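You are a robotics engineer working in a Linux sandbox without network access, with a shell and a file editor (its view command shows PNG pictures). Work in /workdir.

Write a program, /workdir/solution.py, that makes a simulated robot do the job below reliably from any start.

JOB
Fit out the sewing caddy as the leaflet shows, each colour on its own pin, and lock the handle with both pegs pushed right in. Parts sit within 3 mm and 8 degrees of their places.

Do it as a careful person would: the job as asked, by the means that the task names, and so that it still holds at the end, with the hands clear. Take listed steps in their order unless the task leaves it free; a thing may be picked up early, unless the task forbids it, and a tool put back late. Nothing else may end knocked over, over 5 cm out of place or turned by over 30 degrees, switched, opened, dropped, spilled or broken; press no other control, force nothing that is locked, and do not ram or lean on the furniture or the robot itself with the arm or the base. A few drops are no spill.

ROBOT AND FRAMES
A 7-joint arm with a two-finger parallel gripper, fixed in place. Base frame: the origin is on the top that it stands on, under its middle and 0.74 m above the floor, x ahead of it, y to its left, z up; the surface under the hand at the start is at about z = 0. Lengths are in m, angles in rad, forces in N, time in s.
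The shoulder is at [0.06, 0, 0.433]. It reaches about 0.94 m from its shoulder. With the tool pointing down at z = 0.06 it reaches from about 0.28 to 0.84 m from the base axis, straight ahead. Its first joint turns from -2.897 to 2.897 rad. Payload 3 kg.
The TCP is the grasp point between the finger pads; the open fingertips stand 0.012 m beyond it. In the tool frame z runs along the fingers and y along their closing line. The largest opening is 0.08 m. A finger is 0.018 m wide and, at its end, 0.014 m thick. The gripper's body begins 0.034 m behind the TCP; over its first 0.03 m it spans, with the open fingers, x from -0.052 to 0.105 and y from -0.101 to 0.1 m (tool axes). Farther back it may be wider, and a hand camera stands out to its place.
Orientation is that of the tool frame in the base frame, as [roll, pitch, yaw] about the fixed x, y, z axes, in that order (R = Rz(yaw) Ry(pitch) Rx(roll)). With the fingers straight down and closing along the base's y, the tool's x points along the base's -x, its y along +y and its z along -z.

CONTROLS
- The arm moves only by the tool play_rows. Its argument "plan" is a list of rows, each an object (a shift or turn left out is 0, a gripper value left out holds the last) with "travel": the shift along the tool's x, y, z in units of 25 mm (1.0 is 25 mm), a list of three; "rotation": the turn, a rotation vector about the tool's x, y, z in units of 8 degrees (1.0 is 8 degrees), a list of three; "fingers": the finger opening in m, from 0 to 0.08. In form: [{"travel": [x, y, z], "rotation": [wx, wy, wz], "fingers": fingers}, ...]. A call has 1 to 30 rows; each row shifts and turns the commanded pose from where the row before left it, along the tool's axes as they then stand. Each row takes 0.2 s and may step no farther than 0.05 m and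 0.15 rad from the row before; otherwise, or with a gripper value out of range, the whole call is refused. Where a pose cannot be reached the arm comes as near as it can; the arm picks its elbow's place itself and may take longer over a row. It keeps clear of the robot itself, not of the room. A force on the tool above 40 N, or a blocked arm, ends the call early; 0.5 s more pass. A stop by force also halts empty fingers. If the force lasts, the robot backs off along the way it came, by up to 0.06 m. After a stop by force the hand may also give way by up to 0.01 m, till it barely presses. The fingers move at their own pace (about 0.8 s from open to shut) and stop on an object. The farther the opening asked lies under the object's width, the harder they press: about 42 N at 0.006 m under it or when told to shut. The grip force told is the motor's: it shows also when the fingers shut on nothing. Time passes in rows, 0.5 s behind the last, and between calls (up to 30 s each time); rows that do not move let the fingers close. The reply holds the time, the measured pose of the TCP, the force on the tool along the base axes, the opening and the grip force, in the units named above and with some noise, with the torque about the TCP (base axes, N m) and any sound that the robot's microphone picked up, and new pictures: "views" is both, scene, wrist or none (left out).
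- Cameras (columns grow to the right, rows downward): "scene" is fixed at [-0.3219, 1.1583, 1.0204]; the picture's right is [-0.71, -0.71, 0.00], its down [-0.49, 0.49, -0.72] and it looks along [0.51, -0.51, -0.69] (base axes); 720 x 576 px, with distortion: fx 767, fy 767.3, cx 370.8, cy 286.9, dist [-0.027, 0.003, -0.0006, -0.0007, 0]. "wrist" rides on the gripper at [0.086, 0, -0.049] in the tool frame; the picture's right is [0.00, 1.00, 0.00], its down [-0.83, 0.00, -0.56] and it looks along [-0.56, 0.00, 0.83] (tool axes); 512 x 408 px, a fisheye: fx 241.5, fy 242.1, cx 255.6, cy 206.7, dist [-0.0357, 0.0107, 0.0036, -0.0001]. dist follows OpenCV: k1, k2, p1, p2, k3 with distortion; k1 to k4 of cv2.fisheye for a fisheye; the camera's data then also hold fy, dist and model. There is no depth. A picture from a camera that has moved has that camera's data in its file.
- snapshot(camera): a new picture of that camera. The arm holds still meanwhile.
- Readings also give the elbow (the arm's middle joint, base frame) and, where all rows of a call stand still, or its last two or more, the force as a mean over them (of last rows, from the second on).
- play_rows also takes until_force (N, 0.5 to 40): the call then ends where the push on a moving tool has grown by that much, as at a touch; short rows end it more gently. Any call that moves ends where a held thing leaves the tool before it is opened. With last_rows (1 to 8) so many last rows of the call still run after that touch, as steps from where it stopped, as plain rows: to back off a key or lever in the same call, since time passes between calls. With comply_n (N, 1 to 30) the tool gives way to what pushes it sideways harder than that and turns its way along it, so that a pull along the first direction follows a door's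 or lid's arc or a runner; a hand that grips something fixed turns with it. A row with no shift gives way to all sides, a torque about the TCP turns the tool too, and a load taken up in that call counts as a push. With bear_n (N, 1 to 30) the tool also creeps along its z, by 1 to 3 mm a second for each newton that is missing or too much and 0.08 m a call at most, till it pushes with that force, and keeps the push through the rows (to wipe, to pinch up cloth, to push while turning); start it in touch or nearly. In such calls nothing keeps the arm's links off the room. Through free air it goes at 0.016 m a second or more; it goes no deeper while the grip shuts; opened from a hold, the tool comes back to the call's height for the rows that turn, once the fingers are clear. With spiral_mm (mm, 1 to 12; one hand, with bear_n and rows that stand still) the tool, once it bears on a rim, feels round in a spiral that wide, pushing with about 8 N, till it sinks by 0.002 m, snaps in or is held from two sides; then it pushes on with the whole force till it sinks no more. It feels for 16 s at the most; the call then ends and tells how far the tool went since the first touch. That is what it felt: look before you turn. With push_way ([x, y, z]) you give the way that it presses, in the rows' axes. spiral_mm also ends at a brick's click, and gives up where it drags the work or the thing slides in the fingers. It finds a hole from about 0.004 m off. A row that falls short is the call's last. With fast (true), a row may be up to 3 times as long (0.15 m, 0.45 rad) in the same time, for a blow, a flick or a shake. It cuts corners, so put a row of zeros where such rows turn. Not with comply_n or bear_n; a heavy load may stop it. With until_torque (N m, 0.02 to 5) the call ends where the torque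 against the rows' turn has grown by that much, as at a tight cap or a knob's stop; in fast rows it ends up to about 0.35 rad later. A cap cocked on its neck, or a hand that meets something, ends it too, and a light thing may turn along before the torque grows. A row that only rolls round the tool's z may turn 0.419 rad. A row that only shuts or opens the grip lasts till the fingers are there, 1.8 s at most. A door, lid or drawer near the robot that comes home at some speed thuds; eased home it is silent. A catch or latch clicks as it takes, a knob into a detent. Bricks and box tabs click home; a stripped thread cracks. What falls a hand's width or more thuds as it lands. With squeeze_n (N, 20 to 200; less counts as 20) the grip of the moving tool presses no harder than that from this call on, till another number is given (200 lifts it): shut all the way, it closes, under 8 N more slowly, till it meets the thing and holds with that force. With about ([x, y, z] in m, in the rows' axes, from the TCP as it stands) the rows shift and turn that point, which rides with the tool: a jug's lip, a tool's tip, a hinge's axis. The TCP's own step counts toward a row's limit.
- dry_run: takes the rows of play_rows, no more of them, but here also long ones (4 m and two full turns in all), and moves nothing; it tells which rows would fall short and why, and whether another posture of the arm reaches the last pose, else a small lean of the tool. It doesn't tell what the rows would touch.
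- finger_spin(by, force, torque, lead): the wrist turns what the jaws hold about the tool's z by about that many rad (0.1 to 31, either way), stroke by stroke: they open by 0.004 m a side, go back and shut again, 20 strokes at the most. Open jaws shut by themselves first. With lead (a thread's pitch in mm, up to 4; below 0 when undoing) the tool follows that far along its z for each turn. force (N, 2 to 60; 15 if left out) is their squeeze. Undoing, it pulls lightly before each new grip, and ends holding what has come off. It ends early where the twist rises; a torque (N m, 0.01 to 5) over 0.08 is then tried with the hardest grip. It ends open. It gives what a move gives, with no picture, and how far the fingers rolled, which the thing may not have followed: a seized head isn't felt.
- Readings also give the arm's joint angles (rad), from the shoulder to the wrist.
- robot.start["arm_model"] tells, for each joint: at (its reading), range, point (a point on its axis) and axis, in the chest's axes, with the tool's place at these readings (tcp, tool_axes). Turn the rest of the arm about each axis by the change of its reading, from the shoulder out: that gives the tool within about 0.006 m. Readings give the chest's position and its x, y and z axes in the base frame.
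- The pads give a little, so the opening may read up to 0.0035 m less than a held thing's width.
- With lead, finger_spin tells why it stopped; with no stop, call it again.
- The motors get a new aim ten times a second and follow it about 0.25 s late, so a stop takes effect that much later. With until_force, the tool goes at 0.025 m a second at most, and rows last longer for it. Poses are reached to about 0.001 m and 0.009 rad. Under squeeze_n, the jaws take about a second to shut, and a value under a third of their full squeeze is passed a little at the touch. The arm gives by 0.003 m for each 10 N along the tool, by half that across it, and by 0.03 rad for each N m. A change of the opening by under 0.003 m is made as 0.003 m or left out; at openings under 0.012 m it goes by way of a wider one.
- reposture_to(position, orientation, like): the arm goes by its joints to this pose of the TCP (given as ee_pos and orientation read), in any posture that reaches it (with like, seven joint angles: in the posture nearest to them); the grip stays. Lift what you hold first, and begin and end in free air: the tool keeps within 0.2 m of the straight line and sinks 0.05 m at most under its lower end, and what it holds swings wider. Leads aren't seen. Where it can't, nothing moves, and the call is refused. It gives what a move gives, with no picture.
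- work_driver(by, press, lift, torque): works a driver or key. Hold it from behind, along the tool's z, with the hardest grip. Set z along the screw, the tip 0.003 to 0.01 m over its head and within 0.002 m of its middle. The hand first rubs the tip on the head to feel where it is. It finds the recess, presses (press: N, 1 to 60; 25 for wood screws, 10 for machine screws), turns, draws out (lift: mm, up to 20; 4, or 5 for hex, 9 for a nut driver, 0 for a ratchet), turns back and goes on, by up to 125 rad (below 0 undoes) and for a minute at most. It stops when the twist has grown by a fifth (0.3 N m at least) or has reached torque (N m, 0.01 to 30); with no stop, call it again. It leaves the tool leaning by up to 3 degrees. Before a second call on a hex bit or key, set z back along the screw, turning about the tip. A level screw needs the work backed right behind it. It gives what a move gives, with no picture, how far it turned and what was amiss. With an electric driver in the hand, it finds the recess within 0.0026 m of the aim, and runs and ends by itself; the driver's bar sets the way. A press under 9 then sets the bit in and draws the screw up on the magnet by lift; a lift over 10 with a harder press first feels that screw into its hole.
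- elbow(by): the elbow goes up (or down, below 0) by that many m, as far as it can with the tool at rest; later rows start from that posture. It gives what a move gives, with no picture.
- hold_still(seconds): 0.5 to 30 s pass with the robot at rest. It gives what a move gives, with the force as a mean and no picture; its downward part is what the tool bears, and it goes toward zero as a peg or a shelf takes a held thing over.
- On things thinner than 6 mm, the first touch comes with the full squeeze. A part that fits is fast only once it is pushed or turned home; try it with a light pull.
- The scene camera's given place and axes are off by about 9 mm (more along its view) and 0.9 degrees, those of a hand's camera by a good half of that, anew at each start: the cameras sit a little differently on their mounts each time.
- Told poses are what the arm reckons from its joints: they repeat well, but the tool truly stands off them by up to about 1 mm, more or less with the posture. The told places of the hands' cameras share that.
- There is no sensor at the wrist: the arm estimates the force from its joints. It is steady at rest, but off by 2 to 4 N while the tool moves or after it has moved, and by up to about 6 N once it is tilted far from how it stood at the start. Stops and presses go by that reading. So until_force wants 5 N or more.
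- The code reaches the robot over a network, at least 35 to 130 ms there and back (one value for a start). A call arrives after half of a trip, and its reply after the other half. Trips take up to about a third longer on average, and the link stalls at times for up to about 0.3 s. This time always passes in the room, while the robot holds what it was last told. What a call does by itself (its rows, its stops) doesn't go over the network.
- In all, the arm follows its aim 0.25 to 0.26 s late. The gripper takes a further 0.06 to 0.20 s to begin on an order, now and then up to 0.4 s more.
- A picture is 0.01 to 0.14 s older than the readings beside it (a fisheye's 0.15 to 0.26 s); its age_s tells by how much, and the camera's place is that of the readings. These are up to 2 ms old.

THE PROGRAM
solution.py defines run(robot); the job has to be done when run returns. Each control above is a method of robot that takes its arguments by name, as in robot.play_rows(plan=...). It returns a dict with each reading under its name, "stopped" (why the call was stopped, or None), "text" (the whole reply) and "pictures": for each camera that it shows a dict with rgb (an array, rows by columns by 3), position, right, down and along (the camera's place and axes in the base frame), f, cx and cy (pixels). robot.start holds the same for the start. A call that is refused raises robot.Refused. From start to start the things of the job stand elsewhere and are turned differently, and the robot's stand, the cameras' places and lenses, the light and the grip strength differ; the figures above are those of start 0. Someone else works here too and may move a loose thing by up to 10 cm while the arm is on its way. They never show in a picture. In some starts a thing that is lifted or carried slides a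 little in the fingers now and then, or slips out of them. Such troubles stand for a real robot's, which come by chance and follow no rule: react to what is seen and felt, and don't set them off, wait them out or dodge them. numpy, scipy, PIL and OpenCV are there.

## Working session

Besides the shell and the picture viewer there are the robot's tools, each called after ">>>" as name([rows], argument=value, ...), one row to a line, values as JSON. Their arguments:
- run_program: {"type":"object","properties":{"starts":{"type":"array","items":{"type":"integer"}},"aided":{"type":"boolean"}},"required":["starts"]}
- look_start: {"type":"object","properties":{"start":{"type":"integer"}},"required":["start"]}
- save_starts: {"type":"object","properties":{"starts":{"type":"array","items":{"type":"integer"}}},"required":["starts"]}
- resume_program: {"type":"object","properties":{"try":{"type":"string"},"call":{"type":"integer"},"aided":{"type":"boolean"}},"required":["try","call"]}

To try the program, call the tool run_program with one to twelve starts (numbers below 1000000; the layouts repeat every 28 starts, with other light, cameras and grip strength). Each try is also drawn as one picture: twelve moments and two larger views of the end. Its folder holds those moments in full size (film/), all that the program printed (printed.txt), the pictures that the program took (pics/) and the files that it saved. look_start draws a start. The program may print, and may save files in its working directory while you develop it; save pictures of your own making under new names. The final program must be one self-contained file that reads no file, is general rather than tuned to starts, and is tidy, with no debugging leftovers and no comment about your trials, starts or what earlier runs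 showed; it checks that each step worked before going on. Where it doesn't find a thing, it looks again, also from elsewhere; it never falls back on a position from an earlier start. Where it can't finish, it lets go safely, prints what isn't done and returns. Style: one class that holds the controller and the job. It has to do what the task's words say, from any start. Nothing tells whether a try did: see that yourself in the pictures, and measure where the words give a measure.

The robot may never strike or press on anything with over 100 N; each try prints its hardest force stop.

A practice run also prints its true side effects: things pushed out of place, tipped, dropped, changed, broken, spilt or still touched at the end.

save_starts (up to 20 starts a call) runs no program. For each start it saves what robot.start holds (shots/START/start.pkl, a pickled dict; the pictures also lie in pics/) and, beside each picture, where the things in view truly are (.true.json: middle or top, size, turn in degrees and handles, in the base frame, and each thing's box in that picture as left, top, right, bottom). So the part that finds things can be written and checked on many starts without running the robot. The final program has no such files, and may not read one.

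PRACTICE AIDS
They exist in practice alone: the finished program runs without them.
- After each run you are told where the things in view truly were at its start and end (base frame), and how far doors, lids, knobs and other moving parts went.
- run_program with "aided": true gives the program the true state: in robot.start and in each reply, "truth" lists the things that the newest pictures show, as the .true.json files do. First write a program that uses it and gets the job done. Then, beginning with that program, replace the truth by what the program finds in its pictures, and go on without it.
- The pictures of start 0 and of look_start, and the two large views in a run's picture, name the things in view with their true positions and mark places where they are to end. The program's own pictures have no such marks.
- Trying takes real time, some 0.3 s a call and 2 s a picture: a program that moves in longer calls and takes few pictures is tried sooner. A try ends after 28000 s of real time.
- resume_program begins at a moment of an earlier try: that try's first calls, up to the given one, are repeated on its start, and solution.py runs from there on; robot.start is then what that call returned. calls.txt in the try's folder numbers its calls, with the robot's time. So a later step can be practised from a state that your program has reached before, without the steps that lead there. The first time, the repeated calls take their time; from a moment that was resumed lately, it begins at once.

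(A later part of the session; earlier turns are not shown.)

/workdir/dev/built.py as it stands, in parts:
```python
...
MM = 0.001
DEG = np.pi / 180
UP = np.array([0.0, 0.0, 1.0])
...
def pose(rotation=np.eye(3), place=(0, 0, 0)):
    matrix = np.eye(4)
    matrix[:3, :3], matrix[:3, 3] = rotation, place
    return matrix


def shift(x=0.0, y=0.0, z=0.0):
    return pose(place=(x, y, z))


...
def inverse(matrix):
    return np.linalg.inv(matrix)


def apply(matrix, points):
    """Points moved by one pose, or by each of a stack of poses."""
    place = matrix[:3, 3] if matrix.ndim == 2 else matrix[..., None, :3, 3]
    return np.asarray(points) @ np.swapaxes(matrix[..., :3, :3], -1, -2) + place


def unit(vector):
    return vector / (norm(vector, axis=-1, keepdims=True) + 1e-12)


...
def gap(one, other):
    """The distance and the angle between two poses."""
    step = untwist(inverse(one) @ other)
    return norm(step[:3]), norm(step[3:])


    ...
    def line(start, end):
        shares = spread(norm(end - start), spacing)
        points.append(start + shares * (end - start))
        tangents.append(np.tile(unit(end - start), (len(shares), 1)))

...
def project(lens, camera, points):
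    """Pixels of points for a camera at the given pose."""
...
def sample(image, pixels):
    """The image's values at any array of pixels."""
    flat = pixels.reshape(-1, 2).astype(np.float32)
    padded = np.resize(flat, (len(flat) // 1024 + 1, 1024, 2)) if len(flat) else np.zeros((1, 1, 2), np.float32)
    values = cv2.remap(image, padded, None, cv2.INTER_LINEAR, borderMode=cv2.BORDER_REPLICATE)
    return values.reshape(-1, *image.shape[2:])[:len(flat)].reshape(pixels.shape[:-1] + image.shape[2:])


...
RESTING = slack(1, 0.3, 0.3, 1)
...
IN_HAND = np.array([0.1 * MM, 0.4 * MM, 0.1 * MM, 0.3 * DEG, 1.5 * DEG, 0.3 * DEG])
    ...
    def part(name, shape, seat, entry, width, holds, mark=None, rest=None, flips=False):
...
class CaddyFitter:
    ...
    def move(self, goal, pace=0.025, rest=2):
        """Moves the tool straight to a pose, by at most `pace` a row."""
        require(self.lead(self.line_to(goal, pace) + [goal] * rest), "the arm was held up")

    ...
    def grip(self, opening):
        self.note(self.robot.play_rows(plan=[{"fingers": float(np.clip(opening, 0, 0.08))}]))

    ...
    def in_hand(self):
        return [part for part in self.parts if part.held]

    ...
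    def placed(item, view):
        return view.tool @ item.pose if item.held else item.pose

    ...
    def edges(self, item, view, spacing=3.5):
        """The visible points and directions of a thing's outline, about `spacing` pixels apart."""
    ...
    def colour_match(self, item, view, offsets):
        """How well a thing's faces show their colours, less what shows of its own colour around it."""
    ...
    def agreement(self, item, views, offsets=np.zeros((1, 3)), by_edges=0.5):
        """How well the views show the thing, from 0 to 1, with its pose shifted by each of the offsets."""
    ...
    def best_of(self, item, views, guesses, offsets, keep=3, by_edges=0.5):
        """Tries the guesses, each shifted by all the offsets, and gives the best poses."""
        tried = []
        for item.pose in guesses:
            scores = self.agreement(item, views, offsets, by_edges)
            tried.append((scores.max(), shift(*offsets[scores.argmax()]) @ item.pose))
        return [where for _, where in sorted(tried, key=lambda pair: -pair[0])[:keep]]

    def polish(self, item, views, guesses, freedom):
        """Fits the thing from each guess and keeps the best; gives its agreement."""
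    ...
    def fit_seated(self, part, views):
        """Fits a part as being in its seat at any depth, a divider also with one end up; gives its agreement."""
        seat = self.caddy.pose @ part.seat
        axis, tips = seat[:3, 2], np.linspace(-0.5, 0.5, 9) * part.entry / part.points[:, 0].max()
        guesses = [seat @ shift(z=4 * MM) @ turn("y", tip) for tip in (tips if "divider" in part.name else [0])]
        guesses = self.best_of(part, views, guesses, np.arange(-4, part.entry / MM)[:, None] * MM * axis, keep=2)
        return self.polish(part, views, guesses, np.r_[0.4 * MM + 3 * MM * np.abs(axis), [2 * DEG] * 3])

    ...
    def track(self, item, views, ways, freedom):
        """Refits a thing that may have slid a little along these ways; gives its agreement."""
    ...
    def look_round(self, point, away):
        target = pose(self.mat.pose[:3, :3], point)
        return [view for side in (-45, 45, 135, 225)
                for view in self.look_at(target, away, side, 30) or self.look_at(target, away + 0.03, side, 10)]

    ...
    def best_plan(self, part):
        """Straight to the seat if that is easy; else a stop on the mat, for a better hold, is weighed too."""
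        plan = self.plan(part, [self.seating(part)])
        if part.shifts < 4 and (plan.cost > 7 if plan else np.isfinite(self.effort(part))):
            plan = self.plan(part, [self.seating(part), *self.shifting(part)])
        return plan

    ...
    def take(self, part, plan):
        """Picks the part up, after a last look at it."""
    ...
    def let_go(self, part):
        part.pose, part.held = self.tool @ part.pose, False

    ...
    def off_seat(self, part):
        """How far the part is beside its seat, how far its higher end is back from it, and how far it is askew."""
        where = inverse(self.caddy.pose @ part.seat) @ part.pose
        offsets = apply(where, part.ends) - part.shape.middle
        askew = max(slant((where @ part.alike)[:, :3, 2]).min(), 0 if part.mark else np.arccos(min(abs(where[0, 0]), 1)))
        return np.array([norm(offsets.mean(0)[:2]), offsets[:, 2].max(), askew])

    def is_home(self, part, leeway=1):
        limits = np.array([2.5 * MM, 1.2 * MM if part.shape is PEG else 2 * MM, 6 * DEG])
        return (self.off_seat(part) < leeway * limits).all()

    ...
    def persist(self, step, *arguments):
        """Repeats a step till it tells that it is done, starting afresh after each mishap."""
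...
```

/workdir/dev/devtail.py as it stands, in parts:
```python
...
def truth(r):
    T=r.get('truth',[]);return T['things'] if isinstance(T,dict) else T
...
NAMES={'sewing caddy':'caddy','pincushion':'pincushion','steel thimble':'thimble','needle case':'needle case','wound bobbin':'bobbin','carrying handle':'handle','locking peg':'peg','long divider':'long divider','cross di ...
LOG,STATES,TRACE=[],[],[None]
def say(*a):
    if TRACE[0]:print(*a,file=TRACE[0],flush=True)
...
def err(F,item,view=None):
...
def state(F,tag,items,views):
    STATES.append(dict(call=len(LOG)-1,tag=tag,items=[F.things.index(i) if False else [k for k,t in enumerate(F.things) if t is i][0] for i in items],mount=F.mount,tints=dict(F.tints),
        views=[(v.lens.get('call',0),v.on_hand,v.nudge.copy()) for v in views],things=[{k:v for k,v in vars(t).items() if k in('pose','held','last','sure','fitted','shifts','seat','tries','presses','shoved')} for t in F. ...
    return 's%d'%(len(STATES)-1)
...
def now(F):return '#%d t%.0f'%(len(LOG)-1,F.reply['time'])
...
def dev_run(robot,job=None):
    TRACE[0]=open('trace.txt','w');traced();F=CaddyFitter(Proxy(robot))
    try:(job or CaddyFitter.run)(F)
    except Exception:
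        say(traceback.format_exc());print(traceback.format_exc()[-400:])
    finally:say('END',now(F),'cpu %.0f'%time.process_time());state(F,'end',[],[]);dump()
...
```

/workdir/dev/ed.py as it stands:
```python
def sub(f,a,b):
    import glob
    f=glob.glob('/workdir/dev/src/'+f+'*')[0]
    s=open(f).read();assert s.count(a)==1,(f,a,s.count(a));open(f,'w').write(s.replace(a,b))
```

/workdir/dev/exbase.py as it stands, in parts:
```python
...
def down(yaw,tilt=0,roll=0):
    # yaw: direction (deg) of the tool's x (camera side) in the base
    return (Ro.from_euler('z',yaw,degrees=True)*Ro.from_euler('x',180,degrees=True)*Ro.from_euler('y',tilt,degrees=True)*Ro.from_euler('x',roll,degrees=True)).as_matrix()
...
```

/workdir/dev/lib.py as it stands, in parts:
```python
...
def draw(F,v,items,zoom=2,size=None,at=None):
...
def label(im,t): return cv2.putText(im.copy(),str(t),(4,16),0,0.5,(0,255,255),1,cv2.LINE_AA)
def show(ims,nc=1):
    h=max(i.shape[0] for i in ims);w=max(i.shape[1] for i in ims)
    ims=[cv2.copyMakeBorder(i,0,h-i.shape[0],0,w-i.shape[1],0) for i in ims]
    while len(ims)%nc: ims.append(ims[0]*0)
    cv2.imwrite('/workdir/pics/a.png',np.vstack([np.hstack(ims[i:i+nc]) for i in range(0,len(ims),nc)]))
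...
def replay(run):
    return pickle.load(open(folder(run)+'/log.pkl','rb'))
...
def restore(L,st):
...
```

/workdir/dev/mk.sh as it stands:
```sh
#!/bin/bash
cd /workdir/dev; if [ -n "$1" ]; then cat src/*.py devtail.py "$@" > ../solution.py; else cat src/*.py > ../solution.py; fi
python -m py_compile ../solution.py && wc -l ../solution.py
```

View /workdir/pics/a.png

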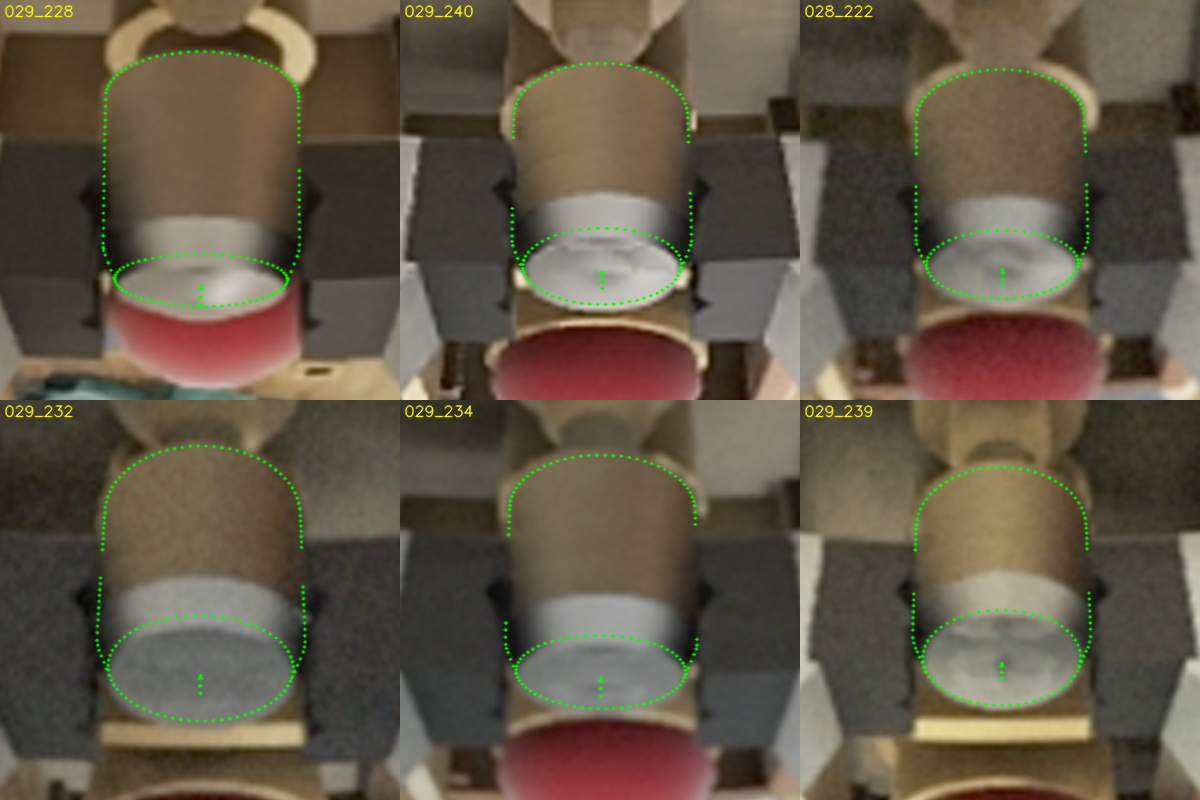

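```bash
cd /workdir/dev; cat > e1.py <<'E'
from ed import sub
sub('20_',"""(9.4, 17, "shine"), (8.15, 20.2, "shine"),
    (0.1, 20.5, "shine")""","""(9.4, 17, "shine"), (8.2, 20.9, "shine"),
    (0.1, 21.2, "shine")""")
sub('60_','''        sliding = np.r_[np.abs(self.tool[2, :3]) * (1, 0, 1) * MM, 0, 0, 0]
        return self.track(part, views, np.eye(3)[::2], IN_HAND + sliding)
''','''        down = self.tool[2, :3] * (1, 0, 1)
        ways = np.eye(3)[::2] if part.mark else down[None]
        return self.track(part, views, ways, IN_HAND + np.r_[np.abs(down) * MM, 0, 0, 0])
''')
sub('42_',"product(range(-7, 8), repeat","product(range(-9, 10), repeat")
sub('42_',"if gap(slid, stayed)[0] > 1.5 * MM:","if gap(slid, stayed)[0] > 2.5 * MM:")
E
python e1.py; cat > t92.py <<'E'
from lib import *
def crossing(F,item,views,offsets):
    edge,count=np.zeros(len(offsets)),0
    for view in views:
        points,tangents=F.edges(item,view,2.5)
        k=np.abs(tangents@item.pose[:3,0])<.5;points,tangents=points[k],tangents[k]
        camera=F.camera(view)
        ahead,pixels=(project(view.lens,camera,points+step*tangents) for step in (1e-5,0))
        dx,dy=unit(ahead-pixels).T
        grain=sample(view.grain,project(view.lens,camera,points+offsets[:,None]))
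        edge+=(grain*np.c_[dx*dx-dy*dy,2*dx*dy]).sum((1,2));count+=len(points)
    return edge/(count+10),count
xs=np.arange(-24,24.1,1)
for run in sys.argv[1:]:
    L,S=replay(run)
    for k,st in enumerate(S):
        I=[i for i in st['items'] if i in (6,7,8,19)]
        if st['tag'] in('find','seat','track') and I and k<60:
            F,V,_=restore(L,st)
            for i in I:
                it=F.things[i]
                if it.pose is None or it.held:continue
                s,n=crossing(F,it,V,xs[:,None]*MM*it.pose[:3,0]);b=s.argmax();far=s[abs(xs-xs[b])>3].max()
                e=err(F,it,V[0])
                print(run,k,st['tag'],it.name[:5],len(V),'n',n,'best %+d %.2f at0 %.2f second %.2f'%(xs[b],s[b],s[24],far),'agree %.2f'%F.agreement(it,V)[0],e[:28])
E
OMP_NUM_THREADS=1 python t92.py 029_230 029_228 | cut -c1-150
```

```text
029_230 1 find long  10 n 410 best +0 0.13 at0 0.13 second -0.03 agree 0.47 err[-0.53  0.11 -0.13] tilt 
029_230 1 find cross 10 n 277 best -1 0.39 at0 0.38 second 0.24 agree 0.52 err[-0.34 -0.38 -0.  ] tilt 
029_230 1 find cross 10 n 203 best -1 0.39 at0 0.37 second 0.24 agree 0.55 err[-0.19 -0.5  -0.17] tilt 
029_230 1 find handl 10 n 763 best +0 0.52 at0 0.52 second 0.31 agree 0.49 err[-0.06 -0.62 -1.11] tilt 
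029_230 4 track long  1 n 189 best +0 0.51 at0 0.51 second 0.44 agree 0.59 err[ 0.21  0.2  -0.02] tilt 
029_230 9 find long  4 n 282 best +0 0.22 at0 0.22 second 0.16 agree 0.38 err[214.96  89.72  -1.09] ti
029_230 11 track long  1 n 51 best +4 0.32 at0 0.26 second 0.26 agree 0.37 err[214.91  89.02  -1.1 ] ti
029_230 18 seat long  2 n 322 best +7 0.25 at0 0.22 second 0.22 agree 0.42 err[ 34.06 170.86  15.18] ti
029_230 21 track cross 1 n 95 best -23 0.11 at0 -0.02 second 0.05 agree 0.09 err[-53.92  -0.42  -0.03] ti
029_230 25 find cross 4 n 192 best +24 -0.04 at0 -0.24 second -0.12 agree 0.41 err[193.31  44.57 -13.83] ti
029_230 27 track cross 1 n 8 best -13 0.07 at0 -0.01 second -0.01 agree 0.64 err[193.63  45.65 -13.81] ti
029_230 31 find cross 4 n 244 best +14 -0.08 at0 -0.18 second -0.15 agree 0.38 err[201.18  53.34 -13.79] ti
029_230 33 track cross 1 n 108 best -7 0.33 at0 0.29 second 0.32 agree 0.62 err[189.78  48.52 -13.75] ti
029_230 37 find cross 4 n 36 best +2 0.26 at0 0.22 second 0.16 agree 0.48 err[  4.02  -1.35 -14.48] ti
029_230 39 track cross 1 n 0 best -24 0.00 at0 0.00 second 0.00 agree 0.37 err[  2.5   -1.26 -14.5 ] ti
029_230 46 seat cross 2 n 93 best -3 0.37 at0 0.20 second 0.28 agree 0.58 err[-3.38  0.3  -0.81] tilt 
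029_230 49 track cross 1 n 8 best -2 0.24 at0 0.11 second 0.12 agree 0.47 err[-2.31  0.46 -0.88] tilt 
029_230 56 seat cross 2 n 159 best +0 0.49 at0 0.49 second 0.29 agree 0.61 err[-1.43  0.81 -0.4 ] tilt 
029_230 59 track cross 1 n 55 best +9 0.37 at0 0.28 second 0.37 agree 0.56 err[-0.71  0.95 -0.42] tilt 
029_228 1 find long  10 n 701 best +0 0.13 at0 0.13 second -0.02 agree 0.52 err[ 1.48 -0.99 -0.14] tilt 
029_228 1 find cross 10 n 320 best -1 0.39 at0 0.37 second 0.19 agree 0.58 err[ 1.66 -0.94 -0.49] tilt 
029_228 1 find cross 10 n 235 best -1 0.39 at0 0.39 second 0.17 agree 0.62 err[ 1.8  -0.95 -0.56] tilt 
029_228 1 find handl 10 n 814 best +0 0.51 at0 0.51 second 0.30 agree 0.51 err[ 1.68 -0.43 -1.68] tilt 
029_228 4 track long  1 n 200 best +0 0.43 at0 0.43 second 0.37 agree 0.62 err[ 1.38 -0.75 -0.09] tilt 
029_228 11 seat long  2 n 192 best +0 0.05 at0 0.05 second -0.05 agree 0.61 err[ 1.28 -0.95  0.05] tilt 
029_228 14 track cross 1 n 64 best +0 0.43 at0 0.43 second 0.33 agree 0.72 err[ 1.75 -0.95 -0.49] tilt 
029_228 21 seat cross 2 n 72 best +0 0.44 at0 0.44 second 0.44 agree 0.66 err[ 0.47 -0.32 -0.39] tilt 
029_228 25 track handl 1 n 170 best +0 0.47 at0 0.47 second 0.31 agree 0.52 err[ 0.48 -0.87 -1.55] tilt 
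029_228 29 find handl 4 n 1088 best +0 0.63 at0 0.63 second 0.38 agree 0.59 err[ 0.74 -0.73 -0.39] tilt 
029_228 32 track cross 1 n 60 best +0 0.18 at0 0.18 second 0.09 agree 0.58 err[ 1.12 -0.39 -0.46] tilt 
029_228 39 seat cross 2 n 65 best +1 0.49 at0 0.45 second 0.45 agree 0.64 err[ 0.46 -0.08 -0.29] tilt 
```

```bash
cd /workdir/dev; cat > e1.py <<'E'
from ed import sub
sub('10_','''                    line(*ends)
    for rows, colours in shape.lathes:''','''                    line(*ends)
    points, tangents = np.vstack(points), np.vstack(tangents)
    real = creased(shape, points, tangents)
    points, tangents = [points[real]], [tangents[real]]
    for rows, colours in shape.lathes:''')
sub('10_','''def outline(shape''','''def creased(shape, points, tangents):
    """Which points on the edges of a shape's boxes are no mere seam between two flush boxes."""
    u, v = np.roll(tangents, 1, 1), np.roll(tangents, 2, 1)
    around = (points + 0.1 * MM * np.array([u + v, u - v, v - u, -u - v]))[:, :, None]
    return ((around > shape.boxes[:, 0]) & (around < shape.boxes[:, 1])).all(3).any(2).sum(0) % 2 == 1


def outline(shape''')
sub('42_','''        """How well the views show the thing, from 0 to 1, with its pose shifted by each of the offsets."""''',
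'''        """How well the views show the thing, from 0 to 1, with its pose shifted by each of the offsets.

        A divider's short edges count more: only they tell where it is along its length.
        """''')
sub('42_','''                edge += (grain * np.c_[dx * dx - dy * dy, 2 * dx * dy]).sum((1, 2))
                colour += self.colour_match(item, view, offsets) * len(points)
                count += len(points)
''','''                weights = 1 + 3 * ("divider" in item.name) * (np.abs(tangents @ self.placed(item, view)[:3, 0]) < 0.5)
                edge += (grain * np.c_[dx * dx - dy * dy, 2 * dx * dy]).sum(2) @ weights
                colour += self.colour_match(item, view, offsets) * weights.sum()
                count += weights.sum()
''')
sub('42_','''        return self.polish(part, views, guesses, np.r_[0.4 * MM + 3 * MM * np.abs(axis), [2 * DEG] * 3])
''','''        score = self.polish(part, views, guesses, np.r_[0.4 * MM + 3 * MM * np.abs(axis), [2 * DEG] * 3])
        if "divider" in part.name and self.off_seat(part)[1] > part.entry - 5 * MM:
            slides = np.arange(-20, 21)[:, None] * MM * part.pose[:3, 0]
            score = self.polish(part, views, self.best_of(part, views, [part.pose], slides, keep=1), RESTING)
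        return score
''')
E
python e1.py; cat > t93.py <<'E'
from lib import *
for run in sys.argv[1:]:
    L,S=replay(run);out=[]
    for k,st in enumerate(S):
        I=[i for i in st['items'] if i in (6,7,8,19)]
        if st['tag'] in('find','seat','track') and I and (k<60 or '230' not in run):
            F,V,_=restore(L,st)
            for i in I:
                it=F.things[i]
                if it.pose is None:continue
                if st['tag']=='seat':
                    a=F.fit_seated(it,V);out.append('%s:seat %.2f %s'%(it.name[0],a,(F.off_seat(it)*(1e3,1e3,57)).round(1))+(err(F,it,V[0])[:24] if not F.is_home(it) else ''))
                else:out.append('%s:%s%s %.2f'%(it.name[0],st['tag'][0],'h'*it.held,F.agreement(it,V)[0]))
    print(run,'; '.join(out))
E
(OMP_NUM_THREADS=1 python t93.py 029_230 029_235 >/tmp/o0 & OMP_NUM_THREADS=1 python t93.py 029_228 029_239 028_208 >/tmp/o1; wait); cat /tmp/o0 /tmp/o1
```

```text
029_230 l:f 0.48; c:f 0.52; c:f 0.54; h:f 0.49; l:t 0.58; l:f 0.34; l:t 0.38; l:th 0.37; l:th 0.37; l:seat 0.41 [0.7 0.1 0.6]; c:t 0.05; c:f 0.14; c:t 0.61; c:f 0.16; c:t 0.55; c:f 0.39; c:t 0.37; c:th 0.55; c:th 0.58; c:seat 0.58 [ 0.6 30.1 11. ]err[ 0.17 -0.13  0.02] t; c:t 0.46; c:th 0.58; c:th 0.58; c:seat 0.59 [ 0.4 29.6  9.5]err[-0.67  0.81 -0.47] t; c:t 0.53
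029_235 l:f 0.54; c:f 0.55; c:f 0.58; h:f 0.50; l:t 0.57; l:th 0.60; l:th 0.60; l:seat 0.54 [0.5 0.5 1.8]; c:t 0.67; c:th 0.52; c:th 0.54; c:seat 0.65 [0.5 0.3 1.4]; h:t 0.53; h:th 0.48; h:f 0.57; c:t 0.55; c:th 0.36; c:th 0.40; c:seat 0.58 [0.2 0.1 1. ]
029_228 l:f 0.52; c:f 0.56; c:f 0.60; h:f 0.51; l:t 0.61; l:th 0.60; l:th 0.60; l:seat 0.60 [0.6 0.5 1.7]; c:t 0.71; c:th 0.63; c:th 0.64; c:seat 0.67 [ 0.2 -0.   1.8]; h:t 0.52; h:th 0.46; h:f 0.59; c:t 0.57; c:th 0.57; c:th 0.56; c:seat 0.68 [0.5 0.4 1.2]; l:seat 0.54 [0.6 0.1 0.2]; c:seat 0.53 [0.3 0.1 0.3]; c:seat 0.56 [0.7 0.  0.4]; h:t 0.51; h:th 0.56; h:th 0.53; h:seat 0.52 [0.3 1.1 0.3]; l:seat 0.56 [ 0.7 -0.1  0.5]; c:seat 0.50 [0.2 0.3 0.3]; c:seat 0.55 [0.1 0.3 0.3]; h:seat 0.57 [0.7 1.5 0.3]
029_239 l:f 0.49; c:f 0.53; c:f 0.57; h:f 0.49; l:t 0.59; l:th 0.51; l:th 0.49; l:seat 0.52 [0.4 0.9 1.8]; c:t 0.71; c:th 0.57; c:th 0.58; c:seat 0.56 [ 0.3 -0.   1.1]; h:t 0.48; h:th 0.50; h:f 0.53; c:t 0.62; c:th 0.53; c:th 0.56; c:seat 0.64 [0.2 0.5 1.5]; l:seat 0.50 [0.7 0.4 0.2]; c:seat 0.51 [0.4 0.4 1.4]; c:seat 0.54 [1.1 0.2 1.3]; h:t 0.58; h:th 0.56; h:th 0.56; h:seat 0.55 [0.4 0.7 0.1]; l:seat 0.54 [0.4 0.2 0.6]; c:seat 0.50 [0.4 0.6 0.1]; c:seat 0.51 [0.6 0.5 0.5]; h:seat 0.52 [0.6 0.8 0.3]
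028_208 l:f 0.54; c:f 0.58; c:f 0.61; h:f 0.49; l:t 0.61; l:th 0.57; l:th 0.53; l:seat 0.67 [0.2 0.  0.1]; c:t 0.69; c:th 0.64; c:th 0.65; c:seat 0.65 [0.5 0.1 1.3]; h:t 0.54; h:th 0.54; h:f 0.57; c:t 0.58; c:th 0.58; c:th 0.58; c:seat 0.56 [0.5 0.1 1.2]
```

```bash
cd /workdir/dev; cat > x_drop.py <<'E'
def drop_job(F):
    F.persist(F.survey);rng=np.random.default_rng(int(abs(F.robot.start['ee_pos'][0]*1e4+F.robot.start['ee_pos'][1]*1e7)))
    P=[F.parts[0],F.parts[1],F.parts[-3]]
    for k in rng.permutation(3):
        p=P[k]
        try:
            plan=F.best_plan(p)
            if not plan:continue
            F.take(p,plan)
            h=rng.uniform(.03,.09)+.03*(k==2);d=unit((F.caddy.pose[:3,3]-F.tool[:3,3])*(1,1,0))*rng.uniform(.02,.11)*(rng.random()<.55)
            F.move(shift(z=h)@F.aim);F.move(shift(*d)@F.aim)
            F.let_go(p);F.grip(F.opening+.004);p.last,p.pose=p.pose,None
            say('DROP',p.name,'h %.0f d %.0f'%(h*1e3+36,norm(d)*1e3),now(F),state(F,'drop',[p],[]))
            F.grip(.08);F.move(shift(z=.05)@F.aim)
            V=F.look_round(apply(p.last,p.shape.middle)*(1,1,0)+.02*UP,p.shape.radius+.2)
            T=[t for v in V for t in truth(LOG[v.lens['call']][2]) if NAMES.get(t['name'])==p.name]
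            t=min(T,key=lambda t:norm(t['centre']-apply(p.last,p.shape.middle)))
            say('  LANDED',apply(inverse(F.mat.pose),t['centre'])*1e3,'moved',(t['centre']-apply(p.last,p.shape.middle))*1e3,'tilt',t['tilt'],'dyaw %.0f'%((t['yaw']-np.degrees(np.arctan2(*p.last[1::-1,0]))+90)%180-90),state(F,'landed',[p],V))
        except RuntimeError as e:
            say('  error',e)
            for q in F.in_hand():F.let_go(q);F.grip(.08)
def run(robot):dev_run(robot,drop_job)
E
./mk.sh x_drop.py
```

```text
1756 ../solution.py
```

>>> run_program(starts=[241,242,243,244,252,253,254,255], aided=true)

```text
start 241: the program ran to its end; ended at 244 s after 110 calls; force stops 0; side effects: none; picture: runs/030_start241/film.png
truly, at the start (base frame, m): sewing caddy middle [0.5, -0.228, 0.042], turned 180.0 degrees; long divider middle [0.5, -0.383, 0.027], turned 180.0 degrees; cross divider middle [0.775, -0.323, 0.027], turned -90.0 degrees; cross divider middle [0.715, -0.323, 0.027], turned -90.0 degrees; red cotton reel middle [0.202, -0.335, 0.035], turned 45.0 degrees; orange cotton reel middle [0.421, -0.045, 0.026], turned 170.0 degrees; yellow cotton reel middle [0.225, -0.388, 0.035], turned 180.0 degrees; green cotton reel middle [0.343, -0.393, 0.035], turned -21.0 degrees; blue cotton reel middle [0.215, -0.221, 0.035], turned -170.0 degrees; purple cotton reel middle [0.455, -0.346, 0.035], turned -178.0 degrees; wound bobbin middle [0.132, -0.261, 0.011], turned 164.0 degrees; pincushion middle [0.185, -0.163, 0.038], turned 180.0 degrees; needle case middle [0.145, -0.339, 0.046], turned 149.0 degrees; steel thimble middle [0.153, -0.218, 0.021], turned 124.0 degrees; carrying handle middle [0.838, -0.278, 0.072], turned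 -90.0 degrees; locking peg middle [0.753, -0.122, 0.018], turned -171.0 degrees
truly, at the end (base frame, m): sewing caddy middle [0.5, -0.228, 0.042], turned 180.0 degrees; long divider middle [0.5, -0.383, 0.027], turned 180.0 degrees; cross divider middle [0.775, -0.323, 0.027], turned -90.0 degrees; cross divider middle [0.714, -0.323, 0.027], turned -90.0 degrees; red cotton reel middle [0.202, -0.335, 0.035], turned 45.0 degrees; orange cotton reel middle [0.421, -0.045, 0.026], turned 170.0 degrees; yellow cotton reel middle [0.225, -0.388, 0.035], turned 180.0 degrees; green cotton reel middle [0.343, -0.393, 0.035], turned -21.0 degrees; blue cotton reel middle [0.215, -0.221, 0.035], turned -170.0 degrees; purple cotton reel middle [0.455, -0.346, 0.035], turned -178.0 degrees; wound bobbin middle [0.132, -0.261, 0.011], turned 164.0 degrees; pincushion middle [0.185, -0.163, 0.038], turned 180.0 degrees; needle case middle [0.145, -0.339, 0.046], turned 149.0 degrees; steel thimble middle [0.153, -0.218, 0.021], turned 124.0 degrees; carrying handle middle [0.838, -0.279, 0.072], turned -90.0 degrees; locking peg middle [0.753, -0.122, 0.018], turned -171.0 degrees

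start 242: the program ran to its end; ended at 251 s after 110 calls; force stops 0; side effects: none; picture: runs/030_start242/film.png
truly, at the start (base frame, m): sewing caddy middle [0.542, -0.188, 0.038], turned -81.0 degrees; long divider middle [0.5, -0.383, 0.027], turned 180.0 degrees; cross divider middle [0.775, -0.323, 0.027], turned -90.0 degrees; cross divider middle [0.715, -0.323, 0.027], turned -90.0 degrees; red cotton reel middle [0.225, -0.313, 0.035], turned 180.0 degrees; orange cotton reel middle [0.277, -0.119, 0.035], turned -51.0 degrees; yellow cotton reel middle [0.21, -0.401, 0.035], turned -119.0 degrees; green cotton reel middle [0.329, -0.271, 0.035], turned -26.0 degrees; blue cotton reel middle [0.225, -0.238, 0.035], turned 180.0 degrees; purple cotton reel middle [0.287, -0.201, 0.035], turned -78.0 degrees; wound bobbin middle [0.143, -0.225, 0.015], turned 98.0 degrees; pincushion middle [0.185, -0.163, 0.038], turned 180.0 degrees; needle case middle [0.16, -0.378, 0.046], turned 180.0 degrees; steel thimble middle [0.159, -0.331, 0.021], turned -165.0 degrees; carrying handle middle [0.838, -0.278, 0.072], turned -90.0 degrees; locking peg middle [0.721, -0.164, 0.026], turned 0.0 degrees
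truly, at the end (base frame, m): sewing caddy middle [0.542, -0.188, 0.038], turned -81.0 degrees; long divider middle [0.53, -0.298, 0.064], turned -170.0 degrees; cross divider middle [0.775, -0.323, 0.027], turned -90.0 degrees; cross divider middle [0.676, -0.276, 0.012], turned -80.0 degrees; red cotton reel middle [0.225, -0.313, 0.035], turned 180.0 degrees; orange cotton reel middle [0.277, -0.119, 0.035], turned -51.0 degrees; yellow cotton reel middle [0.21, -0.401, 0.035], turned -119.0 degrees; green cotton reel middle [0.329, -0.271, 0.035], turned -26.0 degrees; blue cotton reel middle [0.225, -0.238, 0.035], turned 180.0 degrees; purple cotton reel middle [0.287, -0.201, 0.035], turned -78.0 degrees; wound bobbin middle [0.143, -0.225, 0.015], turned 98.0 degrees; pincushion middle [0.185, -0.163, 0.038], turned 180.0 degrees; needle case middle [0.16, -0.378, 0.046], turned 180.0 degrees; carrying handle middle [0.812, -0.267, 0.072], turned -90.0 degrees; locking peg middle [0.721, -0.164, 0.026], turned 0.0 degrees; locking peg middle [0.385, -0.085, 0.009], turned -161.0 degrees

start 243: the program ran to its end; ended at 245 s after 107 calls; force stops 0; side effects: none; picture: runs/030_start243/film.png
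truly, at the start (base frame, m): sewing caddy middle [0.299, 0.512, 0.042], turned 82.0 degrees; long divider middle [0.433, 0.5, 0.027], turned -90.0 degrees; cross divider middle [0.373, 0.775, 0.027], turned 0.0 degrees; cross divider middle [0.373, 0.715, 0.027], turned 0.0 degrees; red cotton reel middle [0.359, 0.252, 0.035], turned -133.0 degrees; orange cotton reel middle [0.24, 0.316, 0.035], turned -106.0 degrees; yellow cotton reel middle [0.412, 0.241, 0.035], turned -161.0 degrees; green cotton reel middle [0.372, 0.31, 0.035], turned -84.0 degrees; blue cotton reel middle [0.288, 0.225, 0.035], turned -90.0 degrees; purple cotton reel middle [0.448, 0.343, 0.035], turned 6.0 degrees; wound bobbin middle [0.267, 0.149, 0.015], turned 114.0 degrees; pincushion middle [0.213, 0.185, 0.038], turned -90.0 degrees; needle case middle [0.341, 0.179, 0.046], turned -97.0 degrees; steel thimble middle [0.362, 0.117, 0.01], turned -180.0 degrees; carrying handle middle [0.328, 0.838, 0.072], turned 0.0 degrees; locking peg middle [0.159, 0.733, 0.013], turned -172.0 degrees
truly, at the end (base frame, m): sewing caddy middle [0.299, 0.512, 0.042], turned 82.0 degrees; long divider middle [0.299, 0.521, 0.052], turned -90.0 degrees; cross divider middle [0.373, 0.775, 0.027], turned 0.0 degrees; cross divider middle [0.373, 0.715, 0.027], turned 0.0 degrees; red cotton reel middle [0.359, 0.252, 0.035], turned -133.0 degrees; orange cotton reel middle [0.24, 0.316, 0.035], turned -106.0 degrees; yellow cotton reel middle [0.412, 0.241, 0.035], turned -161.0 degrees; green cotton reel middle [0.372, 0.31, 0.035], turned -84.0 degrees; blue cotton reel middle [0.288, 0.225, 0.035], turned -90.0 degrees; purple cotton reel middle [0.448, 0.343, 0.035], turned 6.0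 degrees; wound bobbin middle [0.267, 0.149, 0.015], turned 114.0 degrees; pincushion middle [0.213, 0.185, 0.038], turned -90.0 degrees; needle case middle [0.341, 0.179, 0.046], turned -97.0 degrees; carrying handle middle [0.314, 0.874, 0.027], turned -6.0 degrees; locking peg middle [0.159, 0.733, 0.013], turned -172.0 degrees; locking peg middle [0.136, 0.335, 0.009], turned -137.0 degrees

start 244: the program ran to its end; ended at 241 s after 111 calls; force stops 0; side effects: none; picture: runs/030_start244/film.png
truly, at the start (base frame, m): sewing caddy middle [0.5, -0.228, 0.042], turned 180.0 degrees; long divider middle [0.5, -0.383, 0.027], turned 180.0 degrees; cross divider middle [0.775, -0.323, 0.027], turned -90.0 degrees; cross divider middle [0.715, -0.323, 0.027], turned -90.0 degrees; red cotton reel middle [0.157, -0.324, 0.035], turned -24.0 degrees; orange cotton reel middle [0.39, -0.007, 0.026], turned -22.0 degrees; yellow cotton reel middle [0.225, -0.388, 0.035], turned 180.0 degrees; green cotton reel middle [0.355, -0.074, 0.026], turned -161.0 degrees; blue cotton reel middle [0.185, -0.221, 0.035], turned 75.0 degrees; purple cotton reel middle [0.264, -0.225, 0.035], turned 135.0 degrees; wound bobbin middle [0.148, -0.271, 0.015], turned 66.0 degrees; pincushion middle [0.185, -0.163, 0.038], turned 180.0 degrees; needle case middle [0.16, -0.378, 0.046], turned 180.0 degrees; steel thimble middle [0.071, -0.224, 0.01], turned 74.0 degrees; carrying handle middle [0.838, -0.278, 0.072], turned -90.0 degrees; locking peg middle [0.775, -0.064, 0.009], turned 179.0 degrees
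truly, at the end (base frame, m): sewing caddy middle [0.5, -0.228, 0.042], turned 180.0 degrees; long divider middle [0.501, -0.384, 0.027], turned 180.0 degrees; cross divider middle [0.775, -0.323, 0.027], turned -90.0 degrees; cross divider middle [0.655, -0.292, 0.027], turned -90.0 degrees; red cotton reel middle [0.157, -0.324, 0.035], turned -24.0 degrees; orange cotton reel middle [0.39, -0.007, 0.026], turned -22.0 degrees; yellow cotton reel middle [0.225, -0.388, 0.035], turned 180.0 degrees; green cotton reel middle [0.355, -0.074, 0.026], turned -161.0 degrees; blue cotton reel middle [0.185, -0.221, 0.035], turned 75.0 degrees; purple cotton reel middle [0.264, -0.225, 0.035], turned 135.0 degrees; wound bobbin middle [0.148, -0.271, 0.015], turned 66.0 degrees; pincushion middle [0.185, -0.163, 0.038], turned 180.0 degrees; needle case middle [0.16, -0.378, 0.046], turned 180.0 degrees; steel thimble middle [0.071, -0.224, 0.01], turned 74.0 degrees; carrying handle middle [0.838, -0.279, 0.072], turned -90.0 degrees; locking peg middle [0.775, -0.064, 0.009], turned 179.0 degrees

start 252: the program ran to its end; ended at 237 s after 110 calls; force stops 0; side effects: none; picture: runs/030_start252/film.png
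truly, at the start (base frame, m): sewing caddy middle [0.278, 0.5, 0.042], turned -90.0 degrees; long divider middle [0.433, 0.5, 0.027], turned -90.0 degrees; cross divider middle [0.373, 0.775, 0.027], turned 0.0 degrees; cross divider middle [0.373, 0.715, 0.027], turned 0.0 degrees; red cotton reel middle [0.363, 0.225, 0.035], turned -90.0 degrees; orange cotton reel middle [0.325, 0.317, 0.035], turned 68.0 degrees; yellow cotton reel middle [0.427, 0.252, 0.035], turned 149.0 degrees; green cotton reel middle [0.174, 0.278, 0.035], turned 88.0 degrees; blue cotton reel middle [0.303, 0.227, 0.035], turned 52.0 degrees; purple cotton reel middle [0.414, 0.344, 0.035], turned -16.0 degrees; wound bobbin middle [0.293, 0.16, 0.015], turned -90.0 degrees; pincushion middle [0.213, 0.185, 0.038], turned -90.0 degrees; needle case middle [0.428, 0.16, 0.046], turned -90.0 degrees; steel thimble middle [0.358, 0.16, 0.021], turned -90.0 degrees; carrying handle middle [0.328, 0.838, 0.072], turned 0.0 degrees; locking peg middle [0.233, 0.721, 0.022], turned 34.0 degrees
truly, at the end (base frame, m): sewing caddy middle [0.278, 0.5, 0.042], turned -90.0 degrees; long divider middle [0.409, 0.5, 0.019], turned -90.0 degrees; cross divider middle [0.373, 0.775, 0.027], turned 0.0 degrees; cross divider middle [0.373, 0.716, 0.027], turned 0.0 degrees; red cotton reel middle [0.363, 0.225, 0.035], turned -90.0 degrees; orange cotton reel middle [0.325, 0.317, 0.035], turned 68.0 degrees; yellow cotton reel middle [0.427, 0.252, 0.035], turned 149.0 degrees; green cotton reel middle [0.174, 0.278, 0.035], turned 88.0 degrees; blue cotton reel middle [0.303, 0.227, 0.035], turned 52.0 degrees; purple cotton reel middle [0.414, 0.344, 0.035], turned -16.0 degrees; wound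 bobbin middle [0.293, 0.16, 0.015], turned -90.0 degrees; pincushion middle [0.213, 0.185, 0.038], turned -90.0 degrees; needle case middle [0.428, 0.16, 0.046], turned -90.0 degrees; steel thimble middle [0.358, 0.16, 0.021], turned -90.0 degrees; carrying handle middle [0.332, 0.794, 0.031], turned 10.0 degrees; locking peg middle [0.233, 0.721, 0.022], turned 34.0 degrees

start 253: the program ran to its end; ended at 195 s after 87 calls; force stops 1, the hardest at 65 N; side effects: none; picture: runs/030_start253/film.png
truly, at the start (base frame, m): sewing caddy middle [0.543, -0.232, 0.042], turned 1.0 degrees; long divider middle [0.5, -0.383, 0.027], turned 180.0 degrees; cross divider middle [0.775, -0.323, 0.027], turned -90.0 degrees; cross divider middle [0.715, -0.323, 0.027], turned -90.0 degrees; red cotton reel middle [0.238, -0.288, 0.035], turned -116.0 degrees; orange cotton reel middle [0.304, -0.247, 0.035], turned 30.0 degrees; yellow cotton reel middle [0.225, -0.388, 0.035], turned 180.0 degrees; green cotton reel middle [0.337, -0.13, 0.035], turned -171.0 degrees; blue cotton reel middle [0.225, -0.238, 0.035], turned 180.0 degrees; purple cotton reel middle [0.29, -0.388, 0.035], turned 180.0 degrees; wound bobbin middle [0.241, -0.344, 0.015], turned -84.0 degrees; pincushion middle [0.185, -0.163, 0.038], turned 180.0 degrees; needle case middle [0.176, -0.346, 0.046], turned -92.0 degrees; steel thimble middle [0.181, -0.235, 0.021], turned -174.0 degrees; carrying handle middle [0.838, -0.278, 0.072], turned -90.0 degrees; locking peg middle [0.735, -0.207, 0.018], turned 21.0 degrees
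truly, at the end (base frame, m): sewing caddy middle [0.543, -0.232, 0.042], turned 1.0 degrees; long divider middle [0.529, -0.29, 0.061], turned 176.0 degrees; cross divider middle [0.775, -0.323, 0.027], turned -90.0 degrees; cross divider middle [0.715, -0.323, 0.027], turned -90.0 degrees; red cotton reel middle [0.238, -0.288, 0.035], turned -116.0 degrees; orange cotton reel middle [0.304, -0.247, 0.035], turned 30.0 degrees; yellow cotton reel middle [0.225, -0.388, 0.035], turned 180.0 degrees; green cotton reel middle [0.337, -0.13, 0.035], turned -171.0 degrees; blue cotton reel middle [0.225, -0.238, 0.035], turned 180.0 degrees; purple cotton reel middle [0.29, -0.388, 0.035], turned 180.0 degrees; wound bobbin middle [0.241, -0.344, 0.015], turned -84.0 degrees; pincushion middle [0.185, -0.163, 0.038], turned 180.0 degrees; needle case middle [0.176, -0.346, 0.046], turned -92.0 degrees; steel thimble middle [0.181, -0.235, 0.021], turned -174.0 degrees; carrying handle middle [0.847, -0.28, 0.067], turned -90.0 degrees; locking peg middle [0.735, -0.207, 0.018], turned 21.0 degrees

start 254: the program ran to its end; ended at 251 s after 111 calls; force stops 0; side effects: none; picture: runs/030_start254/film.png
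truly, at the start (base frame, m): sewing caddy middle [0.49, -0.229, 0.042], turned -180.0 degrees; long divider middle [0.49, -0.384, 0.027], turned -180.0 degrees; cross divider middle [0.765, -0.323, 0.027], turned -90.0 degrees; cross divider middle [0.705, -0.323, 0.027], turned -90.0 degrees; red cotton reel middle [0.203, -0.305, 0.035], turned 85.0 degrees; orange cotton reel middle [0.291, -0.134, 0.035], turned 165.0 degrees; yellow cotton reel middle [0.215, -0.389, 0.035], turned -180.0 degrees; green cotton reel middle [0.269, -0.338, 0.035], turned 141.0 degrees; blue cotton reel middle [0.215, -0.239, 0.035], turned -180.0 degrees; purple cotton reel middle [0.28, -0.389, 0.035], turned -180.0 degrees; wound bobbin middle [0.15, -0.244, 0.015], turned -180.0 degrees; pincushion middle [0.175, -0.164, 0.038], turned -180.0 degrees; needle case middle [0.15, -0.379, 0.046], turned -180.0 degrees; steel thimble middle [0.15, -0.309, 0.021], turned -180.0 degrees; carrying handle middle [0.828, -0.278, 0.072], turned -90.0 degrees; locking peg middle [0.727, -0.085, 0.009], turned 65.0 degrees
truly, at the end (base frame, m): sewing caddy middle [0.49, -0.229, 0.042], turned -180.0 degrees; long divider middle [0.49, -0.383, 0.027], turned -180.0 degrees; cross divider middle [0.765, -0.323, 0.027], turned -90.0 degrees; cross divider middle [0.705, -0.323, 0.027], turned -90.0 degrees; red cotton reel middle [0.203, -0.305, 0.035], turned 85.0 degrees; orange cotton reel middle [0.291, -0.134, 0.035], turned 165.0 degrees; yellow cotton reel middle [0.215, -0.389, 0.035], turned -180.0 degrees; green cotton reel middle [0.269, -0.338, 0.035], turned 141.0 degrees; blue cotton reel middle [0.215, -0.239, 0.035], turned -180.0 degrees; purple cotton reel middle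 [0.28, -0.389, 0.035], turned -180.0 degrees; wound bobbin middle [0.15, -0.244, 0.015], turned -180.0 degrees; pincushion middle [0.175, -0.164, 0.038], turned -180.0 degrees; needle case middle [0.15, -0.379, 0.046], turned -180.0 degrees; steel thimble middle [0.15, -0.309, 0.021], turned -180.0 degrees; carrying handle middle [0.829, -0.279, 0.072], turned -90.0 degrees; locking peg middle [0.727, -0.085, 0.009], turned 65.0 degrees

start 255: the program ran to its end; ended at 241 s after 107 calls; force stops 0; side effects: none; picture: runs/030_start255/film.png
truly, at the start (base frame, m): sewing caddy middle [0.278, 0.5, 0.042], turned -90.0 degrees; long divider middle [0.433, 0.5, 0.027], turned -90.0 degrees; cross divider middle [0.373, 0.775, 0.027], turned 0.0 degrees; cross divider middle [0.373, 0.715, 0.027], turned 0.0 degrees; red cotton reel middle [0.338, 0.248, 0.035], turned -179.0 degrees; orange cotton reel middle [0.093, 0.266, 0.026], turned 37.0 degrees; yellow cotton reel middle [0.439, 0.21, 0.035], turned -28.0 degrees; green cotton reel middle [0.285, 0.312, 0.035], turned 175.0 degrees; blue cotton reel middle [0.288, 0.225, 0.035], turned -90.0 degrees; purple cotton reel middle [0.433, 0.332, 0.035], turned -35.0 degrees; wound bobbin middle [0.385, 0.175, 0.015], turned 65.0 degrees; pincushion middle [0.213, 0.185, 0.038], turned -90.0 degrees; needle case middle [0.336, 0.199, 0.046], turned -55.0 degrees; steel thimble middle [0.337, 0.141, 0.021], turned 171.0 degrees; carrying handle middle [0.328, 0.838, 0.072], turned 0.0 degrees; locking peg middle [0.108, 0.732, 0.009], turned -17.0 degrees
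truly, at the end (base frame, m): sewing caddy middle [0.278, 0.5, 0.042], turned -90.0 degrees; long divider middle [0.386, 0.5, 0.027], turned -90.0 degrees; cross divider middle [0.373, 0.775, 0.027], turned 0.0 degrees; cross divider middle [0.373, 0.715, 0.027], turned 0.0 degrees; red cotton reel middle [0.338, 0.248, 0.035], turned -179.0 degrees; orange cotton reel middle [0.093, 0.266, 0.026], turned 37.0 degrees; yellow cotton reel middle [0.439, 0.21, 0.035], turned -28.0 degrees; green cotton reel middle [0.285, 0.312, 0.035], turned 175.0 degrees; blue cotton reel middle [0.288, 0.225, 0.035], turned -90.0 degrees; purple cotton reel middle [0.433, 0.332, 0.035], turned -35.0 degrees; wound bobbin middle [0.385, 0.175, 0.015], turned 65.0 degrees; pincushion middle [0.213, 0.185, 0.038], turned -90.0 degrees; needle case middle [0.336, 0.199, 0.046], turned -55.0 degrees; carrying handle middle [0.329, 0.894, 0.024], turned 0.0 degrees; locking peg middle [0.108, 0.732, 0.009], turned -17.0 degrees; locking peg middle [0.133, 0.378, 0.009], turned 13.0 degrees
```

```bash
cd /workdir/runs; for d in 030_*; do echo $d; grep -A1 -E "DROP|error|stopped in|blocked|force" $d/trace.txt | grep -E "DROP|LANDED|error|#[0-9]+ (play|repos)" | paste - - | sed 's/  */ /g' | cut -c1-210; done; sed -n '/== *$/p' 030_start253/trace.txt; tail -8 030_start253/trace.txt | cut -c1-200
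```

```text
030_start241
DROP long divider h 97 d 0 #46 t116 s4	 LANDED [-0.5 16. 27.6] moved [ 0.1 -1.7 -95.8] tilt 0 dyaw 0 s5
DROP cross divider h 78 d 0 #71 t164 s8	 LANDED [-214.6 -43.7 27.6] moved [ -1.3 -0.4 -78.6] tilt 0 dyaw 0 s9
DROP handle h 116 d 0 #96 t219 s12	 LANDED [-338.7 -87.6 72.6] moved [ 1. -2.2 -115.7] tilt 0 dyaw 0 s13
030_start242
DROP cross divider h 116 d 100 #46 t119 s4	 LANDED [-176.6 -92.1 12.3] moved [ 34.9 -18.6 -131.3] tilt 90 dyaw 10 s5
DROP handle h 123 d 25 #71 t176 s8	 LANDED [-312.6 -101.2 72.4] moved [ 0.2 9.4 -121.2] tilt 0 dyaw 0 s9
DROP long divider h 122 d 98 #96 t225 s12	 LANDED [-30.6 -70. 64.2] moved [ -0.3 -8.1 -85.5] tilt 92 dyaw 10 s13
030_start243
DROP cross divider h 98 d 0 #46 t119 s4	 LANDED [-214.8 -44.7 27.7] moved [ -0.8 -0.7 -98.1] tilt 0 dyaw 0 s5
DROP handle h 146 d 0 #71 t169 s8	 LANDED [-373.7 -103.8 27.7] moved [ -14.3 36.2 -189.7] tilt 105 dyaw -6 s9
DROP long divider h 95 d 103 #93 t218 s12	 LANDED [ -20.7 -118.6 52.5] moved [-32.6 -5. -68.9] tilt 91 dyaw 0 s13
030_start244
DROP handle h 122 d 0 #47 t118 s4	 LANDED [-338.3 -88.2 72.7] moved [ -0.1 -2. -120.1] tilt 0 dyaw 0 s5
DROP cross divider h 91 d 68 #72 t163 s8	 LANDED [-155.4 -75.2 27.5] moved [ -0.5 -1.6 -92.1] tilt 0 dyaw 0 s9
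DROP long divider h 66 d 0 #97 t215 s12	 LANDED [-1.4 16.9 27.3] moved [ 0.2 -2.3 -66.7] tilt 0 dyaw 0 s13
030_start252
DROP cross divider h 94 d 0 #46 t114 s4	 LANDED [-216.5 -46.5 27.5] moved [ -1.2 0.6 -93.6] tilt 0 dyaw 0 s5
DROP long divider h 117 d 23 #71 t163 s8	 LANDED [-1.6 -9.6 19.4] moved [ -1. 0.8 -124.8] tilt 65 dyaw 0 s9
DROP handle h 102 d 94 #96 t211 s12	 LANDED [-295.3 -87.8 31.6] moved [ 17.4 50.1 -142.2] tilt 90 dyaw 10 s13
030_start253
DROP handle h 105 d 98 #46 t116 s4	 LANDED [-241.2 -88.7 71.8] moved [ 0.7 6.1 -104.3] tilt 0 dyaw 0 s5
DROP long divider h 123 d 91 #71 t165 s8	 LANDED [-29.2 -78.5 60.9] moved [ 4. 5.2 -90.6] tilt 35 dyaw -4 s9
 #87 reposture_to the force on the tool passed its limit at 65 N (the readings are from F [-0.7, -3.1, -0.2]	 error the arm was held up
030_start254
DROP cross divider h 99 d 0 #47 t119 s4	 LANDED [-215. -44.9 27.1] moved [ -0.6 -0.6 -99.9] tilt 0 dyaw -0 s5
DROP handle h 155 d 0 #72 t175 s8	 LANDED [-339. -88.8 72.2] moved [ 0.7 -1.4 -153.4] tilt 0 dyaw -0 s9
DROP long divider h 93 d 0 #97 t225 s12	 LANDED [ 0. 15. 27.] moved [ 0.2 -1.8 -92.9] tilt 0 dyaw 0 s13
030_start255
DROP long divider h 79 d 49 #46 t117 s4	 LANDED [ -0.8 -30.2 27.1] moved [ 2.4 -0.5 -79.8] tilt 0 dyaw -0 s5
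DROP handle h 123 d 21 #71 t166 s8	 LANDED [-394.8 -87. 24. ] moved [ 4. 76.2 -170.7] tilt 100 dyaw -0 s9
DROP cross divider h 91 d 0 #93 t215 s12	 LANDED [-215.8 -43.1 27.1] moved [ 0.2 -0.6 -91.6] tilt 0 dyaw -0 s13
DROP long divider h 123 d 91 #71 t165 s8
  LANDED [-29.2 -78.5  60.9] moved [  4.    5.2 -90.6] tilt 35 dyaw -4 s9
  plan cross divider cpu 0 cost 0.0 hold [ 18.   0.  33. 180.   0.   0.] pick cost 0.0 tilt 0 errand 0.0
  take cross divider #85 t190 s10
      #87 reposture_to the force on the tool passed its limit at 65 N (the readings are from   F [-0.7, -3.1, -0.2]
    FAIL the arm was held up
  error the arm was held up
END #87 t195 cpu 118
```

```bash
cd /workdir/dev; cat > t94.py <<'E'
from lib import *
ims=[]
for run,k in (('030_242',5),('030_242',13),('030_243',9),('030_243',13),('030_252',9),('030_252',13),('030_253',9),('030_255',9)):
    L,S=replay(run);F,V,it=restore(L,S[k]);ims.append(label(draw(F,V[1%len(V)],[],.75),'%s %d n%d'%(run,k,len(V))))
show(ims,4)
E
OMP_NUM_THREADS=1 python t94.py
```

```text
(no output)
```

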